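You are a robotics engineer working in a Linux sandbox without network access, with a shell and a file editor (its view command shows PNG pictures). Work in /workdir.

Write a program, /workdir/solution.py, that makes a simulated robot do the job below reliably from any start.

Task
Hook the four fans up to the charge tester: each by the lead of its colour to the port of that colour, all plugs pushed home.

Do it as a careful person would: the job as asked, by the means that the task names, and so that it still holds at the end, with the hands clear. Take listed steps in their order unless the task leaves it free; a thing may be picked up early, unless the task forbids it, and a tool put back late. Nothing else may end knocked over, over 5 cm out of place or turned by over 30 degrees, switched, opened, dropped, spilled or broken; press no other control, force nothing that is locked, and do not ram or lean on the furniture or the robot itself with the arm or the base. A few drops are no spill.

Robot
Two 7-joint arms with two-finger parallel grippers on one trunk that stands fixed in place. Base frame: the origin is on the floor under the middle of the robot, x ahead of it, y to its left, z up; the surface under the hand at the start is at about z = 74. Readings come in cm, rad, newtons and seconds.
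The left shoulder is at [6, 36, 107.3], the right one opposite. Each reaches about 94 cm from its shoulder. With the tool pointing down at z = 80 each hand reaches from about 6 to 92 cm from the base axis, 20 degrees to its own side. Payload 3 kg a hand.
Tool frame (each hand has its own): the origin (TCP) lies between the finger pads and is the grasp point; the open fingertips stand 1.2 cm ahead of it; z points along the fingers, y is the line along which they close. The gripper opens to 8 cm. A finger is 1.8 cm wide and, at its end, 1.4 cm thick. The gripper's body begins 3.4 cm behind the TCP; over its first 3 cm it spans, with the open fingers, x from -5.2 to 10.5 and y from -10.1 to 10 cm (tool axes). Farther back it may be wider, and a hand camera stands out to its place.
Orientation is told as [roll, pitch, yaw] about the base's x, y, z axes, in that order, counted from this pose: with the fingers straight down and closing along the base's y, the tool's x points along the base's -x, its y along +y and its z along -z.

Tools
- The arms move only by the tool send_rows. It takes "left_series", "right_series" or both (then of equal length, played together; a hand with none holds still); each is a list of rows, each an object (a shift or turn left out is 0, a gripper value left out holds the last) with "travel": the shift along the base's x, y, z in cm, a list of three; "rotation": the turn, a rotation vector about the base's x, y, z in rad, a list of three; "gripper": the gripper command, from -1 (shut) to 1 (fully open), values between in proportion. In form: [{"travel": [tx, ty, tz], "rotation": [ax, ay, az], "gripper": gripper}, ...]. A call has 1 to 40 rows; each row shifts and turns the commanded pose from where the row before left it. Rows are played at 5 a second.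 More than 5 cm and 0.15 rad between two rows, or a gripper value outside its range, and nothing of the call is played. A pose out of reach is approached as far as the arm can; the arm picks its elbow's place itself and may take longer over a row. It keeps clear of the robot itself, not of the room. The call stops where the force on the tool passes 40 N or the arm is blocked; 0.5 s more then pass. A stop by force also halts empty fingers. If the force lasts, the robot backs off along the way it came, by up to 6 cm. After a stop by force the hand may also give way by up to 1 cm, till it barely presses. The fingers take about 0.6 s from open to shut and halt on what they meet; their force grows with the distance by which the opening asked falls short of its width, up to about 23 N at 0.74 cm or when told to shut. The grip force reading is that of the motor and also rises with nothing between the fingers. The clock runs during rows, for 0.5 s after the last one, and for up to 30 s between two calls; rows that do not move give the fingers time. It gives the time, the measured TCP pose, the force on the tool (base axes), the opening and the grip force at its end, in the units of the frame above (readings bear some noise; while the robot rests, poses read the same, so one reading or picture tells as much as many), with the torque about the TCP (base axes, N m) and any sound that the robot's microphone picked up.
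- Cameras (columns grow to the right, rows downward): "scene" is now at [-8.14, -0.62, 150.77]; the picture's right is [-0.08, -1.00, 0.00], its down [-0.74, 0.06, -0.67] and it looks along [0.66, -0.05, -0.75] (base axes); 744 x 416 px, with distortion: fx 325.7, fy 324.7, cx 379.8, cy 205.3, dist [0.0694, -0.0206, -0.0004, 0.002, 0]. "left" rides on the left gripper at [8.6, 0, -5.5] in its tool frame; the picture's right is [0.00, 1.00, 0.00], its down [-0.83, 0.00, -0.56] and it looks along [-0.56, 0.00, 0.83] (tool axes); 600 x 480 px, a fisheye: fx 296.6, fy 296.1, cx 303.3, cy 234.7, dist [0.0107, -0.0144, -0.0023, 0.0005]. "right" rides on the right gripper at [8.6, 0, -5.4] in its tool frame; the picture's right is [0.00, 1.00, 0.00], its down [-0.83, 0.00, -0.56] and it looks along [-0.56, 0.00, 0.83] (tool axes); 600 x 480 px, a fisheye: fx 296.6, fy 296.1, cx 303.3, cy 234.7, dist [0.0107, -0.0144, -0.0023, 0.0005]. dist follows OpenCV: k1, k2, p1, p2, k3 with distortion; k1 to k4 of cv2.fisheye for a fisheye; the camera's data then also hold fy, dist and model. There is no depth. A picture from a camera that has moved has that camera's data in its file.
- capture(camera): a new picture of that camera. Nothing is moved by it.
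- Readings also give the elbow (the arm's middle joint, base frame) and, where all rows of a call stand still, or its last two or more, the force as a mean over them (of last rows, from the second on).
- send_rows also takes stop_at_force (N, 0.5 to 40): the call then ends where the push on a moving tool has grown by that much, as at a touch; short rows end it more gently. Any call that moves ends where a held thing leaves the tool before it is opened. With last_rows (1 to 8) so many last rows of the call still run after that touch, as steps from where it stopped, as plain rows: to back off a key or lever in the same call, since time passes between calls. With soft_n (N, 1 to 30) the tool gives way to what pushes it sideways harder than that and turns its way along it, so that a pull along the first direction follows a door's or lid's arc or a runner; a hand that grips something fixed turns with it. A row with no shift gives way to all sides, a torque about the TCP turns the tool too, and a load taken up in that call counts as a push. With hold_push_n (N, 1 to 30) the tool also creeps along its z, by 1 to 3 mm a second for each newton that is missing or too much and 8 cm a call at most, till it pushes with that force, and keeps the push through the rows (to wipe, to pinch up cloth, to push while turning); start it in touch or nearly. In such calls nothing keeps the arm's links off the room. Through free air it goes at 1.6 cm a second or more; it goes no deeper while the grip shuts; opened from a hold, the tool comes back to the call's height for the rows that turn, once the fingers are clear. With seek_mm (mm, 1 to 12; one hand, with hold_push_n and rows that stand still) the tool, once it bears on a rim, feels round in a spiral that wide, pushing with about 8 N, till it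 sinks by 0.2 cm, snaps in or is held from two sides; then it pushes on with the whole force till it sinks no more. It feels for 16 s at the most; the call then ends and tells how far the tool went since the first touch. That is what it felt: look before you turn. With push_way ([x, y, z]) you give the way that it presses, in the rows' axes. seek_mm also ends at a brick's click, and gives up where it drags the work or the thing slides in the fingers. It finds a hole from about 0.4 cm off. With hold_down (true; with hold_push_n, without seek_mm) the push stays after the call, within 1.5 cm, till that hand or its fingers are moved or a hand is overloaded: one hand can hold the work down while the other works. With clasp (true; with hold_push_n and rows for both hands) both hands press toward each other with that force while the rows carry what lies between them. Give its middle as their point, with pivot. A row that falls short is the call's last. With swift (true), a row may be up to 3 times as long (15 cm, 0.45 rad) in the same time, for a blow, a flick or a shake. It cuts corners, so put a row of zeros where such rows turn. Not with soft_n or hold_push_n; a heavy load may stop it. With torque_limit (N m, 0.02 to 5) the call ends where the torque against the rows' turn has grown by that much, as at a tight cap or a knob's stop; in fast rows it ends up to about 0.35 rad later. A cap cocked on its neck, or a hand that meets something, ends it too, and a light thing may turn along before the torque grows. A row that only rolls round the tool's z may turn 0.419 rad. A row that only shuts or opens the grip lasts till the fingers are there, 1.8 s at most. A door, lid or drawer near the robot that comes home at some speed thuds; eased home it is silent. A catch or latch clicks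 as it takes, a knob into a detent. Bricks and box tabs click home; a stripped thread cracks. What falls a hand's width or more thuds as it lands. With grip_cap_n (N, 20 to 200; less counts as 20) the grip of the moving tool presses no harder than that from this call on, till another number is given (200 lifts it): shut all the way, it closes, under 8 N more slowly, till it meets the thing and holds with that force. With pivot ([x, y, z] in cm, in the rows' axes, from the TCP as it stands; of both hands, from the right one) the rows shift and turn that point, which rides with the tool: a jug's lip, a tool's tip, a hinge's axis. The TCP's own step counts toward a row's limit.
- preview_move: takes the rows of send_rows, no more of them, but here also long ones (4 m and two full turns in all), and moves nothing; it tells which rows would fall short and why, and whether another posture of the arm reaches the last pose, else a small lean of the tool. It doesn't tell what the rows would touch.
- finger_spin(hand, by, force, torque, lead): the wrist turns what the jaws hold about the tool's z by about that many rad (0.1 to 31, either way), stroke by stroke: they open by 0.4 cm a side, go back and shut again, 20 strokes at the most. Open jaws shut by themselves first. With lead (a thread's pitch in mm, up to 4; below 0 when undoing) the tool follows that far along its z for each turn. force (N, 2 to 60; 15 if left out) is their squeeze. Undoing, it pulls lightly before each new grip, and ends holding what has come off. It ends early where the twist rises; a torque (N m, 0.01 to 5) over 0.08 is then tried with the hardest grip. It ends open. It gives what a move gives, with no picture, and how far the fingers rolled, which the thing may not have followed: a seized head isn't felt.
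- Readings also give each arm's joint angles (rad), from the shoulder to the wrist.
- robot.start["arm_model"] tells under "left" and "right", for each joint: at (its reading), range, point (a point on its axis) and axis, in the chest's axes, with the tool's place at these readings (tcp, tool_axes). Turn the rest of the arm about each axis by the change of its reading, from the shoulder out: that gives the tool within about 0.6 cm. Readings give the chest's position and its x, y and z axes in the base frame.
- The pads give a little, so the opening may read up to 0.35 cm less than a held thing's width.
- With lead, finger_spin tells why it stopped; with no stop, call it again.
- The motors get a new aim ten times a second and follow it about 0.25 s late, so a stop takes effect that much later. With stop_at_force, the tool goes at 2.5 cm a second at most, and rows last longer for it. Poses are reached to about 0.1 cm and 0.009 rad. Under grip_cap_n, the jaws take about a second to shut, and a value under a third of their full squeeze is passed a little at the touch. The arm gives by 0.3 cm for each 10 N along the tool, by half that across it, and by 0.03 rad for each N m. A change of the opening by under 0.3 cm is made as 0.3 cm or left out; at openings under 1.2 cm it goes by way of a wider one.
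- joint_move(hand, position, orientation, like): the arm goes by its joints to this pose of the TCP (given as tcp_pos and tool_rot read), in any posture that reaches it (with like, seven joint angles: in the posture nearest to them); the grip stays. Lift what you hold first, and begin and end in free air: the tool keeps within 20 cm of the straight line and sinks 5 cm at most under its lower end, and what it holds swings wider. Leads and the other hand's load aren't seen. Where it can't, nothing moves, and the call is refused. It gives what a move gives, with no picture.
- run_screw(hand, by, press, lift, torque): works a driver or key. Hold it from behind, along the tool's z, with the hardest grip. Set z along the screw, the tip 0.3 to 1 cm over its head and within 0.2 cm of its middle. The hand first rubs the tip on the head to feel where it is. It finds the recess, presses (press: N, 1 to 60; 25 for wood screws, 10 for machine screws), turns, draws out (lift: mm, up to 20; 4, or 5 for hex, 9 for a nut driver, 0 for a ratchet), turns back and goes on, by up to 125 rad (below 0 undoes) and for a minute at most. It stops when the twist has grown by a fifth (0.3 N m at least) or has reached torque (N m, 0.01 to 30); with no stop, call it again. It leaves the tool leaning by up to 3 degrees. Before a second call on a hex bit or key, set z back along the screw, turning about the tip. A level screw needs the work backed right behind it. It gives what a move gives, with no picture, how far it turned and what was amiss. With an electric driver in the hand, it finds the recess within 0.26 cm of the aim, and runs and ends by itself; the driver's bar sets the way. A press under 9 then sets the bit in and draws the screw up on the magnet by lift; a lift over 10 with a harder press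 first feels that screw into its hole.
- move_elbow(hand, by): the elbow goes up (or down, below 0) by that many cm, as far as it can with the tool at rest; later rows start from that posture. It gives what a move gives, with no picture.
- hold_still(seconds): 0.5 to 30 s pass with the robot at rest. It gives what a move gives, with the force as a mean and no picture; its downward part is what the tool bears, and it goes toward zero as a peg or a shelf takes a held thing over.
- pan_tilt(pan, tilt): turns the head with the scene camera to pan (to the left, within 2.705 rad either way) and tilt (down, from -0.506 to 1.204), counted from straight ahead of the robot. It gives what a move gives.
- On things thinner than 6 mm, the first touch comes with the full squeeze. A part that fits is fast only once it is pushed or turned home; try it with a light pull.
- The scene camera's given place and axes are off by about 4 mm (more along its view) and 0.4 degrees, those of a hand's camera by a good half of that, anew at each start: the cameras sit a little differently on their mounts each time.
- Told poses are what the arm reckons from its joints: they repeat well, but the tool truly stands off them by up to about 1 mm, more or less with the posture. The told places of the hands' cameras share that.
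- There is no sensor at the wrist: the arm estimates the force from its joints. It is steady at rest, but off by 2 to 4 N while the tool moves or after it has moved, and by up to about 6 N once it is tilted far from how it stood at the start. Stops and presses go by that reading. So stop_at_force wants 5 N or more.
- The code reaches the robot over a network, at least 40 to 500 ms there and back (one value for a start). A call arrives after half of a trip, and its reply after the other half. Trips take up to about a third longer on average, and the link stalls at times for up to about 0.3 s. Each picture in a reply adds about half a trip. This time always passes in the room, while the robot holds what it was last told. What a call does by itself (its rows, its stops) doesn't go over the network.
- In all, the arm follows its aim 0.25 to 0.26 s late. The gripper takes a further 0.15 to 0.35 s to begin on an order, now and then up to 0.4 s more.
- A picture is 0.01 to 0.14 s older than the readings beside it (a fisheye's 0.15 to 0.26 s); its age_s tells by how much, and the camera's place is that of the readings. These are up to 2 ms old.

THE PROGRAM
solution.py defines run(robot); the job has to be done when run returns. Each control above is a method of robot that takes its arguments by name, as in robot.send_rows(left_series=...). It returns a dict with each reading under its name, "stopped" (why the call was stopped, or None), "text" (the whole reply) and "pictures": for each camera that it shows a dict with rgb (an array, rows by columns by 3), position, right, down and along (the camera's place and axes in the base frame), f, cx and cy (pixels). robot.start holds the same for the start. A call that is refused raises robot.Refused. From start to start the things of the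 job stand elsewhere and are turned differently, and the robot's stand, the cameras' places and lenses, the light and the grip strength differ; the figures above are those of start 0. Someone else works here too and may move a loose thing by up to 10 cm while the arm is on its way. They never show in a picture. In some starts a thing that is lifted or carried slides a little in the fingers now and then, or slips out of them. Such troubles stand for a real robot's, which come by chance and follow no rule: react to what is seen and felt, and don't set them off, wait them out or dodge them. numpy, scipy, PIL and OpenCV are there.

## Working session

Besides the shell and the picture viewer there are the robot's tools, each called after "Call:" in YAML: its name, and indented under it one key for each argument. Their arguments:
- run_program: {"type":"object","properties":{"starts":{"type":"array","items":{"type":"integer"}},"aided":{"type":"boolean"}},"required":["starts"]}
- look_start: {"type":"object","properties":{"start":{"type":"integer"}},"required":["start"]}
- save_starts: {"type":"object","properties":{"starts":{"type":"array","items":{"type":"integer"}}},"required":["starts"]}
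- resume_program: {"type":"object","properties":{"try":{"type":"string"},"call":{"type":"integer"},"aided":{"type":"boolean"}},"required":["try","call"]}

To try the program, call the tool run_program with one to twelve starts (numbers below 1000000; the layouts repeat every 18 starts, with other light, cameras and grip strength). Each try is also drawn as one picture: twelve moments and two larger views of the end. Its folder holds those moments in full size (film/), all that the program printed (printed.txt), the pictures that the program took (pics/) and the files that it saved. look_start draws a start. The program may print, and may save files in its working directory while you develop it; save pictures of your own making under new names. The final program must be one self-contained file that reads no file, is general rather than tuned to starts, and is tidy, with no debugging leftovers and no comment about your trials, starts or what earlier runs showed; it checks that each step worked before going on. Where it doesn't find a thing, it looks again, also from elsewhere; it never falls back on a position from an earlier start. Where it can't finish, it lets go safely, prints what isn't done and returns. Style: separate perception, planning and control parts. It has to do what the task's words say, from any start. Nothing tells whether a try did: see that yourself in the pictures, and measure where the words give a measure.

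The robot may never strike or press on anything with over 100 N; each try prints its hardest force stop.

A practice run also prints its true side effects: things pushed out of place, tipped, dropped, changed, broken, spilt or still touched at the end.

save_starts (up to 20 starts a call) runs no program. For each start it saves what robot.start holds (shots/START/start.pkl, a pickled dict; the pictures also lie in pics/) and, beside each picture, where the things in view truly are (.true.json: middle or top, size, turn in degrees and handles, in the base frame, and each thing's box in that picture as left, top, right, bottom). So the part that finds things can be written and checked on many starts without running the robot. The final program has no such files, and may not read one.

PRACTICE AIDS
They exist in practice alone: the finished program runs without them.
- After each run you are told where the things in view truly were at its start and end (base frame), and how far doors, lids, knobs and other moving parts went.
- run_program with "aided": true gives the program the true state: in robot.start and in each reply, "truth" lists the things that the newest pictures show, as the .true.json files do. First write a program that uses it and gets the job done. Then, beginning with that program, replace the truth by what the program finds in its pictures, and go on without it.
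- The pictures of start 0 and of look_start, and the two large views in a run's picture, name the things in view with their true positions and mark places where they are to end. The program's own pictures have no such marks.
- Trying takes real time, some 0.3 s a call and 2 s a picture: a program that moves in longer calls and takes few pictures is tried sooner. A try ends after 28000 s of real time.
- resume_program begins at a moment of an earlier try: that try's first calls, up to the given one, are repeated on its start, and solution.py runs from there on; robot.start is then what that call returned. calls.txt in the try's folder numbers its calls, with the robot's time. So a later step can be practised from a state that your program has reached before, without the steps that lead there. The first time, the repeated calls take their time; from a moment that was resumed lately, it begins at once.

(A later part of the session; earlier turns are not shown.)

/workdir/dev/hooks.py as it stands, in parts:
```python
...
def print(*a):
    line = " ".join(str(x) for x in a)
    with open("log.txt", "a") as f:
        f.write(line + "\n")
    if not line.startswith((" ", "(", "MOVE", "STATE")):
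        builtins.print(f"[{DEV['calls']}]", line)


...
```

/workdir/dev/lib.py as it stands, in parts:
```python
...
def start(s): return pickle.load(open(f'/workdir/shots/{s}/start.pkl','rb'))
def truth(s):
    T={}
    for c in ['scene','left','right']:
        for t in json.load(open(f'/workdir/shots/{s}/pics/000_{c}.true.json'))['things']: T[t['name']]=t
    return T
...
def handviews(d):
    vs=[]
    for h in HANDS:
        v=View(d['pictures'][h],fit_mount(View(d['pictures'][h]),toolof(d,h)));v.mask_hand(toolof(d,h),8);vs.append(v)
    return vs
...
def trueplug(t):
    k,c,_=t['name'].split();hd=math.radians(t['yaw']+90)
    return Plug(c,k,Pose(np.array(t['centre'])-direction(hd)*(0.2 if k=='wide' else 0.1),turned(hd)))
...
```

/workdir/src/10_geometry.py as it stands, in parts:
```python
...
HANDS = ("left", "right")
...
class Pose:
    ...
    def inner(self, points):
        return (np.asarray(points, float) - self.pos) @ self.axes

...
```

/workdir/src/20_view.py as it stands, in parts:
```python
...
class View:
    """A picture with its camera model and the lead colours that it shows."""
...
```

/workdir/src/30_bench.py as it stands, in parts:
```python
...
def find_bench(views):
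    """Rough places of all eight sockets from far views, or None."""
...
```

```bash
cd /workdir/dev; cat > t_layouts.py <<'E'
from lib import *
T=truth(0)
for k,v in T.items(): print(k,v)
E
python3 t_layouts.py | cut -c1-260; ls ../pics | head -50
```

```text
pink lead {'name': 'pink lead', 'centre': [57.3, -20.5, 74.3], 'corners': [[62.7, 2.3, 74.6], [62.7, 2.3, 74.6], [52.1, -43.4, 74.5], [52.1, -43.4, 74.5]], 'top_z': 74.6, 'box': [166, 151, 457, 217]}
wide pink plug {'name': 'wide pink plug', 'centre': [63.2, 4.4, 74.6], 'size': [1.7, 1.0, 4.6], 'yaw': -14.0, 'tilt': 88, 'foot_top_z': [74.0, 75.1], 'box': [457, 212, 478, 224]}
narrow pink plug {'name': 'narrow pink plug', 'centre': [51.5, -45.3, 74.5], 'size': [1.3, 1.0, 4.4], 'yaw': 164.0, 'tilt': 90, 'foot_top_z': [74.0, 75.0], 'box': [143, 141, 171, 157]}
green lead {'name': 'green lead', 'centre': [42.8, -19.5, 74.2], 'corners': [[45.6, -42.8, 74.5], [39.9, 3.8, 74.5], [39.9, 3.8, 74.5], [45.6, -42.8, 74.5]], 'top_z': 74.5, 'box': [165, 67, 502, 120]}
wide green plug {'name': 'wide green plug', 'centre': [39.7, 5.9, 74.5], 'size': [1.7, 1.0, 4.6], 'yaw': 7.0, 'tilt': 90, 'foot_top_z': [74.0, 75.0], 'box': [491, 72, 520, 94]}
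narrow green plug {'name': 'narrow green plug', 'centre': [45.8, -44.8, 74.5], 'size': [1.3, 1.0, 4.4], 'yaw': -173.0, 'tilt': 90, 'foot_top_z': [74.0, 75.0], 'box': [140, 104, 168, 120]}
yellow lead {'name': 'yellow lead', 'centre': [61.2, 3.4, 74.2], 'corners': [[66.4, -19.5, 74.5], [55.9, 26.3, 74.5], [55.9, 26.3, 74.5], [66.4, -19.5, 74.5]], 'top_z': 74.5, 'box': [329, 171, 563, 234]}
wide yellow plug {'name': 'wide yellow plug', 'centre': [66.9, -21.5, 74.5], 'size': [1.7, 1.0, 4.6], 'yaw': -167.0, 'tilt': 90, 'foot_top_z': [74.0, 75.0], 'box': [302, 228, 331, 241]}
narrow yellow plug {'name': 'narrow yellow plug', 'centre': [55.5, 28.2, 74.5], 'size': [1.3, 1.0, 4.4], 'yaw': 13.0, 'tilt': 90, 'foot_top_z': [74.0, 75.0], 'box': [560, 182, 574, 193]}
blue lead {'name': 'blue lead', 'centre': [47.8, -13.0, 74.2], 'corners': [[51.0, -36.3, 74.5], [44.4, 10.2, 74.5], [44.4, 10.2, 74.5], [51.0, -36.3, 74.5]], 'top_z': 74.5, 'box': [214, 95, 527, 158]}
wide blue plug {'name': 'wide blue plug', 'centre': [51.1, -38.4, 74.5], 'size': [1.7, 1.0, 4.6], 'yaw': -175.0, 'tilt': 90, 'foot_top_z': [74.0, 75.0], 'box': [183, 135, 215, 151]}
narrow blue plug {'name': 'narrow blue plug', 'centre': [44.1, 12.2, 74.5], 'size': [1.3, 1.0, 4.4], 'yaw': 8.0, 'tilt': 90, 'foot_top_z': [74.0, 75.0], 'box': [517, 109, 540, 125]}
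a.png
b.png
m0.png
m1.png
m2.png
```

```bash
cd /workdir/dev; cat > t_layouts.py <<'E'
from lib import *
import pickle
out={}
for s in range(18):
    b=None
    for k in (s,s+18):
        d=start(k)
        b=find_bench(handviews(d)+[View(d['pictures']['scene'])])
        if b is None: b=find_bench(handviews(d))
        if b: break
    T=truth(s);T.update({k:v for k,v in truth(s+18).items() if k not in T})
    plugs=[trueplug(t) for k,t in T.items() if 'plug' in k]
    out[s]=dict(frame=(b.frame.pos.tolist(),b.frame.heading),sockets={k:(v.pos.tolist(),v.heading) for k,v in b.sockets.items()},plugs=[(p.key,p.pose.pos.tolist(),p.pose.heading) for p in plugs]) if b else None
    print(s,b and b.frame.pos.round(),b and round(b.frame.heading,2),[(p.colour[0]+p.kind[0],*b.frame.inner(p.pose.pos)[:2].round().astype(int).tolist()) for p in sorted(plugs,key=lambda p:p.key)] if b else None,flush=True)
pickle.dump(out,open('layouts.pkl','wb'))
E
time python3 t_layouts.py | sed "s/[(',]//g"
```

```text
0 [68. -7. 74.] 0.0 [bn -24 19) bw -17 -31) gn -22 -38) gw -28 13) pn -16 -38) pw -5 11) yn -12 35) yw -1 -14)]
1 [63. -2. 74.] 0.0 [bn -25 23) bw -20 -27) gn -28 -17) gw -30 33) pn -17 -34) pw -15 17) yn 0 24) yw -13 -26)]
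2 [ 74. -12.  74.] -0.07 [bn -21 17) bw -8 -31) gn -29 -22) gw -30 29) pn -15 -20) pw -17 30) yn -8 34) yw -6 -17)]
3 [58. -7. 74.] -0.03 [bn -16 20) bw -16 -31) gn -21 -24) gw -31 26) pn -5 -19) pw -17 30) yn -5 21) yw -8 -29)]
4 [63. -2. 74.] 0.0 [bn -13 19) bw -4 -31) gn -17 -16) gw -23 34) pn -8 -38) pw -2 12) yn -3 26) yw 0 -24)]
5 [73.  3. 74.] 0.0 [bn -22 23) bw -22 -28) gn -31 -36) gw -27 14) pn -10 -37) pw -4 13) yn -12 22) yw -4 -27)]
6 [78. -7. 74.] -0.03 [bn -23 21) bw -8 -27) gn -15 -37) gw -19 13) pn -20 -19) pw -16 32) yn -10 26) yw -13 -25)]
7 [ 78. -12.  74.] 0.0 [bn -21 12) bw -11 -38) gn -17 -30) gw -17 20) pn -2 -19) pw -13 29) yn 2 26) yw -9 -23)]
8 [63.  3. 74.] 0.0 [bn -15 27) bw -24 -23) gn -18 -33) gw -22 16) pn -2 -16) pw -6 34) yn -7 19) yw -9 -32)]
9 [ 63. -12.  74.] -0.03 [bn -19 23) bw -9 -26) gn -19 -35) gw -24 15) pn -14 -27) pw -7 22) yn -12 24) yw -6 -26)]
10 [77. -2. 74.] 0.0 [bn -21 25) bw -18 -26) gn -28 -25) gw -29 26) pn -16 -19) pw -16 31) yn -13 30) yw -13 -20)]
11 [67. -2. 74.] 0.03 [bn -17 38) bw -19 -13) gn -24 -12) gw -28 39) pn -6 -25) pw -16 25) yn -13 38) yw -6 -13)]
12 [ 68. -12.  74.] 0.0 [bn -12 24) bw -19 -26) gn -26 -13) gw -29 38) pn -5 -33) pw -4 17) yn 0 24) yw -7 -26)]
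13 [ 63. -12.  74.] 0.1 [bn -14 28) bw -23 -21) gn -27 -15) gw -23 35) pn -18 -13) pw -15 38) yn 0 23) yw -7 -28)]
14 [ 72. -12.  74.] 0.0 [bn -24 14) bw -16 -36) gn -30 -31) gw -29 20) pn -24 -16) pw -13 33) yn -10 25) yw -7 -26)]
15 [68.  8. 74.] 0.03 [bn -5 17) bw -11 -33) gn -18 -17) gw -26 33) pn -14 -26) pw -16 25) yn -1 32) yw -8 -19)]
16 [ 63. -12.  74.] 0.0 [bn -14 18) bw -11 -33) gn -21 -38) gw -26 13) pn -3 -18) pw -2 33) yn -10 24) yw -8 -26)]
17 [72.  3. 74.] -0.03 [bn -24 31) bw -17 -19) gn -26 -23) gw -27 28) pn -8 -36) pw -18 14) yn -10 17) yw -3 -33)]
real	1m17.696s
user	1m17.249s
sys	0m0.481s
```

```bash
cd /workdir/dev; python3 - <<'E'
from lib import *
d=start(0)
for h in HANDS:
    m=d['arm_model'][h]
    print(h,{k:v for k,v in m.items() if k!='joints'} if isinstance(m,dict) else m)
    for j in m.get('joints',[]): print('  ',j)
for s in range(0,18,3):
    d=start(s);print(s,d['left_joint angles'],d['left_tcp_pos'],d['right_joint angles'],d['right_tcp_pos'])
E
grep -E '^ +#[0-9]+ [0-9.]+ [lr] ' ../runs/014_start10/log.txt | sed -E 's/ F \[[^]]*\]//; s/ +/ /g' | awk 'NR<=70' | cut -c1-125
```

```text
left {'at': [0.24225, 0.33423, 0.12287, 1.51826, -0.04206, 1.29085, 0.36966], 'range': [[-2.86234, 2.86234], [-1.72788, 1.72788], [-2.86234, 2.86234], [0.10472, 3.03687], [-2.86234, 2.86234], [-0.57596, 3.12414], [-3.64774, 2.07694]], 'point': [[6.0, 36.0, 0.0], [6.0, 36.0, 0.0], [16.06, 33.51, 29.85], [23.33, 30.68, 27.17], [59.99, 16.83, 24.51], [59.99, 16.83, 24.51], [68.2, 13.64, 13.82]], 'axis': [[0.0, 0.0, -1.0], [0.2399, 0.9708, 0.0], [-0.3184, 0.0787, -0.9447], [0.3505, 0.9357, -0.0402], [-0.8963, 0.3476, 0.2755], [0.3617, 0.9323, 0.0003], [-0.0009, 0.0001, 1.0]], 'slides': [False, False, False, False, False, False, False], 'tcp': [68.21, 13.64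, 3.82], 'tool_axes': [[-1.0, 0.0005, -0.0009], [0.0005, 1.0, -0.0001], [0.0009, -0.0001, -1.0]]}
right {'at': [0.12863, -0.33266, 0.14643, 2.39197, 0.05358, 1.07931, 0.24086], 'range': [[-2.86234, 2.86234], [-1.72788, 1.72788], [-2.86234, 2.86234], [0.10472, 3.03687], [-2.86234, 2.86234], [-0.57596, 3.12414], [-3.64774, 2.07694]], 'point': [[6.0, -36.0, 0.0], [6.0, -36.0, 0.0], [-4.23, -37.32, 29.87], [3.26, -35.14, 32.53], [39.81, -25.68, 21.68], [39.81, -25.68, 21.68], [48.35, -23.57, 10.99]], 'axis': [[0.0, 0.0, 1.0], [-0.1283, 0.9917, 0.0], [-0.3238, -0.0419, 0.9452], [-0.2637, 0.9634, -0.0476], [0.8562, 0.211, -0.4717], [-0.2395, 0.9709, -0.0004], [0.0003, -0.0004, -1.0]], 'slides': [False, False, False, False, False, False, False], 'tcp': [48.36, -23.58, 0.99], 'tool_axes': [[-1.0, -0.0009, -0.0003], [-0.0009, 1.0, -0.0004], [0.0003, -0.0004, -1.0]]}
0 [0.243, 0.333, 0.122, 1.518, -0.042, 1.292, 0.37] [68.22, 13.63, 111.11] [0.129, -0.333, 0.147, 2.391, 0.054, 1.079, 0.241] [48.35, -23.59, 108.27]
3 [0.309, 0.002, 0.08, 2.053, 0.0, 1.086, 0.387] [56.87, 15.22, 107.59] [0.01, -0.401, 0.017, 2.559, 0.009, 0.984, 0.021] [46.59, -34.85, 104.53]
6 [0.201, -0.126, 0.126, 2.169, 0.019, 1.096, 0.319] [54.21, 19.43, 108.78] [0.096, -0.428, 0.082, 2.447, 0.037, 1.121, 0.155] [46.67, -28.34, 109.49]
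9 [0.478, 0.173, 0.112, 2.033, -0.024, 0.935, 0.602] [54.45, 3.86, 100.17] [0.019, -0.236, 0.009, 2.375, 0.003, 1.002, 0.026] [52.18, -34.69, 105.52]
12 [0.552, -0.255, 0.157, 2.379, 0.047, 1.018, 0.679] [40.63, 5.9, 106.02] [0.047, -0.572, 0.082, 2.536, 0.049, 1.178, 0.096] [42.92, -30.82, 110.48]
15 [0.073, -0.021, 0.045, 2.066, 0.0, 1.096, 0.119] [59.96, 29.55, 108.2] [0.253, 0.262, 0.087, 1.763, -0.026, 1.119, 0.349] [65.57, -15.4, 105.62]
 #1 2.3 l [58.62, 18.05, 111.45] [0.002, -0.105, 0.002] 8.0 0.1 q 0.2 -0.1 0.1 2.0 -0.0 1.1 0.4
 #1 2.3 r [58.65, -18.0, 111.47] [0.0, -0.101, -0.003] 8.0 0.0 q 0.1 -0.1 0.2 2.0 -0.0 1.1 0.4
 #4 9.7 r [42.03, -50.0, 112.0] [0.003, -0.002, 0.005] 8.0 0.2 q -0.1 -0.5 -0.2 2.5 -0.1 1.2 -0.3
 #5 13.1 l [73.04, 28.87, 85.22] [0.0, -0.374, 0.031] 8.0 0.0 q 0.1 0.6 -0.0 2.0 -0.2 0.2 0.3
 #7 15.8 l [73.03, 16.97, 85.23] [-0.002, -0.373, 0.042] 8.0 0.1 q 0.4 0.6 -0.1 1.9 -0.2 0.3 0.5
 #9 18.5 l [73.17, 5.78, 85.18] [-0.002, -0.372, 0.033] 8.0 0.1 q 0.6 0.7 -0.2 1.7 -0.2 0.4 0.7
 #11 21.0 l [73.44, -0.33, 85.24] [0.005, -0.377, 0.033] 8.0 0.1 q 0.6 0.8 -0.2 1.5 -0.2 0.5 0.7
 #13 26.3 l [41.96, 50.08, 112.02] [-0.005, -0.005, 0.0] 8.0 0.1 q 0.1 -0.6 -0.4 2.5 -0.3 1.2 -0.1
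 #14 31.4 r [73.58, -4.36, 85.22] [-0.005, -0.375, 0.035] 8.0 0.0 q 0.4 0.8 0.0 1.6 -0.4 0.4 0.7
 #16 33.8 r [73.68, -10.26, 85.18] [0.004, -0.377, 0.031] 8.0 0.1 q 0.3 0.7 0.0 1.8 -0.4 0.4 0.7
 #18 36.5 r [72.95, -21.84, 85.23] [0.003, -0.37, 0.031] 8.0 0.1 q 0.1 0.6 0.1 1.9 -0.4 0.2 0.5
 #20 39.2 r [72.78, -33.54, 85.23] [0.002, -0.37, 0.042] 8.0 0.0 q -0.1 0.6 0.2 2.0 -0.3 0.2 0.2
 #22 43.6 l [63.2, 22.0, 105.85] [0.0, 0.23, 0.001] 8.0 0.1 q 0.4 0.3 -0.2 1.7 0.1 1.4 0.2
 #22 43.6 r [63.21, -26.0, 105.79] [-0.005, 0.223, -0.002] 8.0 0.1 q -0.1 0.3 0.3 1.7 -0.0 1.4 0.2
 #25 50.5 r [41.99, -50.12, 112.0] [0.0, 0.0, 0.004] 8.0 0.1 q -0.4 -0.5 0.0 2.5 0.0 1.2 -0.4
 #26 55.1 l [48.56, 23.51, 84.01] [0.0, 0.001, 1.585] 2.98 0.1 q 0.5 0.2 -0.2 2.6 0.1 0.4 1.8
 #28 58.2 l [48.56, 23.3, 77.32] [0.0, 0.0, 1.576] 2.98 0.0 q 0.5 0.4 -0.1 2.5 0.2 0.2 1.7
 #29 60.3 l [48.57, 23.38, 75.34] [0.0, 0.002, 1.576] 2.98 0.1 q 0.4 0.4 -0.1 2.5 0.2 0.2 1.7
 #30 61.8 l [48.56, 23.38, 75.36] [0.0, 0.002, 1.576] 1.61 34.3 q 0.4 0.4 -0.1 2.5 0.2 0.2 1.7
 #31 63.8 l [48.54, 23.42, 82.9] [0.002, -0.005, 1.585] 1.61 33.4 q 0.5 0.2 -0.2 2.6 0.1 0.4 1.8
 #32 69.8 l [59.24, 56.71, 126.83] [0.0, -0.002, 1.58] 1.61 34.2 q 0.1 0.1 -0.5 1.5 0.0 1.6 1.2
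 #33 78.2 l [59.18, 14.09, 99.89] [0.0, 0.0, -1.568] 1.61 33.7 q 0.3 0.2 0.1 2.1 -0.0 0.9 -1.2
 #34 82.5 l [66.24, 5.83, 78.5] [0.0, -0.003, -0.007] 1.61 33.7 q 0.6 0.8 -0.2 1.7 0.2 0.7 0.4
 #36 85.6 l [74.13, 5.79, 78.34] [0.0, -0.016, 0.002] 1.61 33.9 q 0.5 1.0 -0.2 1.3 0.2 0.9 0.3
 #37 90.0 l [75.52, 5.75, 78.43] [0.005, 0.005, -0.003] 1.61 33.7 q 0.5 1.1 -0.2 1.2 0.2 0.9 0.3 the left tool went since the
 #38 91.4 l [75.52, 5.74, 78.44] [0.005, 0.005, -0.003] 3.01 0.0 q 0.5 1.1 -0.2 1.2 0.2 0.9 0.3
 #39 93.4 l [75.57, 5.72, 85.96] [0.005, 0.003, -0.003] 3.01 0.1 q 0.5 0.9 -0.2 1.2 0.1 1.0 0.3
 #40 96.8 l [63.2, 22.03, 105.84] [0.0, 0.229, 0.0] 8.0 0.0 q 0.4 0.3 -0.2 1.7 0.1 1.4 0.2
 #40 96.8 r [63.18, -26.05, 105.78] [-0.004, 0.225, -0.002] 8.0 0.1 q -0.1 0.3 0.3 1.7 -0.0 1.4 0.2
 #43 103.5 r [42.06, -49.97, 112.04] [0.005, 0.004, 0.005] 8.0 0.0 q -0.4 -0.5 0.0 2.5 0.0 1.2 -0.4
 #44 108.4 l [55.28, 47.09, 83.99] [-0.002, -0.002, 1.674] 2.64 0.0 q 0.3 0.3 -0.5 2.4 0.3 0.5 1.2
 #46 111.0 l [55.33, 46.98, 77.37] [-0.002, -0.002, 1.674] 2.64 0.0 q 0.2 0.5 -0.3 2.3 0.4 0.4 1.1
 #47 113.2 l [55.37, 46.94, 75.33] [0.002, 0.007, 1.674] 2.64 0.2 q 0.1 0.6 -0.3 2.3 0.5 0.3 1.1
 #48 114.7 l [55.36, 46.94, 75.32] [0.002, 0.007, 1.674] 1.21 33.8 q 0.1 0.6 -0.3 2.3 0.5 0.3 1.1
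 #49 116.7 l [55.32, 46.92, 83.02] [0.006, -0.005, 1.674] 1.21 34.3 q 0.3 0.4 -0.4 2.4 0.3 0.5 1.2
 #50 121.1 l [66.22, 17.68, 78.61] [-0.005, 0.005, -0.002] 1.21 33.8 q 0.3 0.7 -0.0 1.9 0.0 0.6 0.3
 #52 124.1 l [73.98, 17.47, 78.4] [0.004, -0.009, -0.012] 1.21 34.3 q 0.3 0.9 -0.0 1.5 0.0 0.7 0.2
 #53 135.5 l [75.51, 17.42, 78.5] [0.0, 0.051, 0.012] 1.21 34.0 q 0.3 0.9 -0.0 1.4 0.0 0.9 0.2 the left tool went since the f
 #54 136.9 l [75.61, 17.43, 78.41] [0.0, 0.051, 0.012] 2.6 0.0 q 0.3 0.9 -0.0 1.4 0.0 0.9 0.2
 #55 139.1 l [75.55, 17.43, 85.99] [0.0, 0.051, 0.012] 2.6 0.1 q 0.3 0.8 -0.0 1.4 0.0 1.0 0.3
 #56 142.5 l [63.21, 21.97, 105.97] [0.002, 0.227, 0.007] 7.97 0.1 q 0.2 0.3 -0.0 1.7 0.1 1.4 0.2
 #56 142.5 r [63.25, -25.96, 105.82] [0.002, 0.227, 0.0] 8.0 0.0 q -0.1 0.3 0.3 1.7 -0.0 1.4 0.2
 #59 148.8 l [41.94, 49.99, 111.94] [-0.002, -0.002, -0.007] 7.97 0.0 q -0.0 -0.6 -0.3 2.5 -0.2 1.2 -0.2
 #60 151.6 r [63.94, -22.79, 84.01] [0.002, 0.002, 0.01] 6.39 0.1 q -0.1 0.5 0.3 2.0 -0.2 0.6 0.4
 #62 155.0 r [64.0, -22.72, 77.74] [-0.005, -0.002, 0.001] 6.39 0.1 q -0.0 0.6 0.2 2.0 -0.3 0.5 0.4
 #63 157.2 r [64.06, -22.74, 75.66] [0.005, -0.002, 0.002] 6.39 0.0 q -0.0 0.7 0.2 2.0 -0.3 0.5 0.4
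 #64 159.1 r [64.06, -22.74, 75.7] [0.007, -0.002, 0.002] 4.46 34.3 q -0.0 0.7 0.2 2.0 -0.3 0.5 0.4
 #65 162.2 r [63.29, -38.1, 80.97] [-0.009, 0.0, -0.012] 4.46 33.7 q -0.3 0.5 0.2 2.1 -0.2 0.5 0.1
 #66 163.8 r [63.3, -37.96, 77.43] [0.0, -0.002, -0.012] 4.46 34.3 q -0.3 0.6 0.2 2.1 -0.3 0.5 0.2
 #67 165.8 r [63.37, -38.06, 75.89] [0.0, 0.007, -0.021] 4.46 33.9 q -0.3 0.6 0.2 2.1 -0.3 0.5 0.2
 #68 167.2 r [63.35, -38.06, 75.89] [0.0, 0.007, -0.021] 6.35 0.0 q -0.3 0.6 0.2 2.1 -0.3 0.5 0.2
 #69 169.6 r [63.3, -38.05, 85.96] [0.0, 0.007, -0.021] 6.35 0.1 q -0.3 0.4 0.3 2.1 -0.2 0.6 0.1
 #70 173.0 l [63.13, 21.95, 105.83] [0.002, 0.224, 0.005] 7.97 0.0 q 0.2 0.3 0.0 1.7 0.0 1.4 0.2
 #70 173.0 r [63.23, -26.15, 105.87] [0.007, 0.225, 0.005] 7.97 0.1 q -0.2 0.3 0.4 1.7 -0.0 1.4 0.2
 #73 178.8 l [41.94, 50.01, 112.03] [-0.007, 0.005, 0.002] 7.97 0.0 q -0.0 -0.6 -0.3 2.5 -0.2 1.2 -0.2
 #74 183.5 r [63.07, -37.33, 83.97] [-0.002, -0.003, -1.611] 2.98 0.0 q -0.1 0.4 0.1 2.1 -0.1 0.6 1.7
 #76 186.5 r [63.3, -37.04, 77.4] [-0.002, -0.003, -1.611] 2.98 0.0 q -0.1 0.6 0.1 2.1 -0.1 0.5 1.7
 #77 188.7 r [63.28, -37.08, 75.29] [0.007, 0.005, -1.611] 2.98 0.0 q -0.1 0.6 0.1 2.1 -0.1 0.4 1.7
 #78 190.1 r [63.28, -37.09, 75.29] [0.007, 0.005, -1.611] 1.61 34.3 q -0.1 0.6 0.1 2.1 -0.1 0.4 1.7
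 #79 192.1 r [63.29, -37.02, 83.0] [-0.002, -0.004, -1.611] 1.61 34.1 q -0.1 0.5 0.1 2.1 -0.1 0.6 1.7
 #80 197.7 r [59.02, -60.75, 126.78] [-0.002, -0.002, -1.616] 1.61 33.7 q -0.4 0.1 -0.0 1.4 0.0 1.6 1.2
 #81 206.3 r [59.27, -18.18, 99.89] [0.0, 0.003, 1.571] 1.61 34.2 q -0.2 0.1 0.5 2.1 -0.1 0.9 -1.2
 #82 210.5 r [66.26, -9.9, 78.55] [-0.003, -0.002, 0.008] 1.61 34.0 q 0.2 0.8 0.2 1.8 -0.3 0.7 0.6
 #84 213.6 r [73.92, -9.87, 78.2] [0.005, -0.042, 0.0] 1.61 34.2 q 0.2 0.9 0.2 1.4 -0.2 0.8 0.5
 #85 217.8 r [75.43, -9.79, 78.36] [-0.002, -0.007, 0.002] 1.61 33.6 q 0.2 1.0 0.2 1.3 -0.2 0.9 0.5 the right tool went since
 #86 219.0 r [75.43, -9.8, 78.24] [-0.002, -0.009, 0.002] 3.01 0.1 q 0.2 1.0 0.2 1.3 -0.2 0.9 0.5
 #87 221.0 r [75.42, -9.78, 86.05] [-0.002, -0.009, 0.002] 3.01 0.0 q 0.2 0.9 0.2 1.3 -0.2 1.0 0.5
 #88 224.4 l [63.19, 21.91, 105.89] [0.002, 0.225, 0.002] 7.97 0.0 q 0.2 0.3 -0.0 1.7 0.1 1.4 0.2
 #88 224.4 r [63.25, -26.0, 105.88] [-0.007, 0.227, -0.002] 8.0 0.1 q -0.0 0.3 0.2 1.7 -0.0 1.4 0.2
 #91 230.6 l [42.02, 50.05, 111.94] [-0.007, 0.004, -0.003] 7.97 0.1 q -0.1 -0.6 -0.3 2.5 -0.2 1.2 -0.2
```

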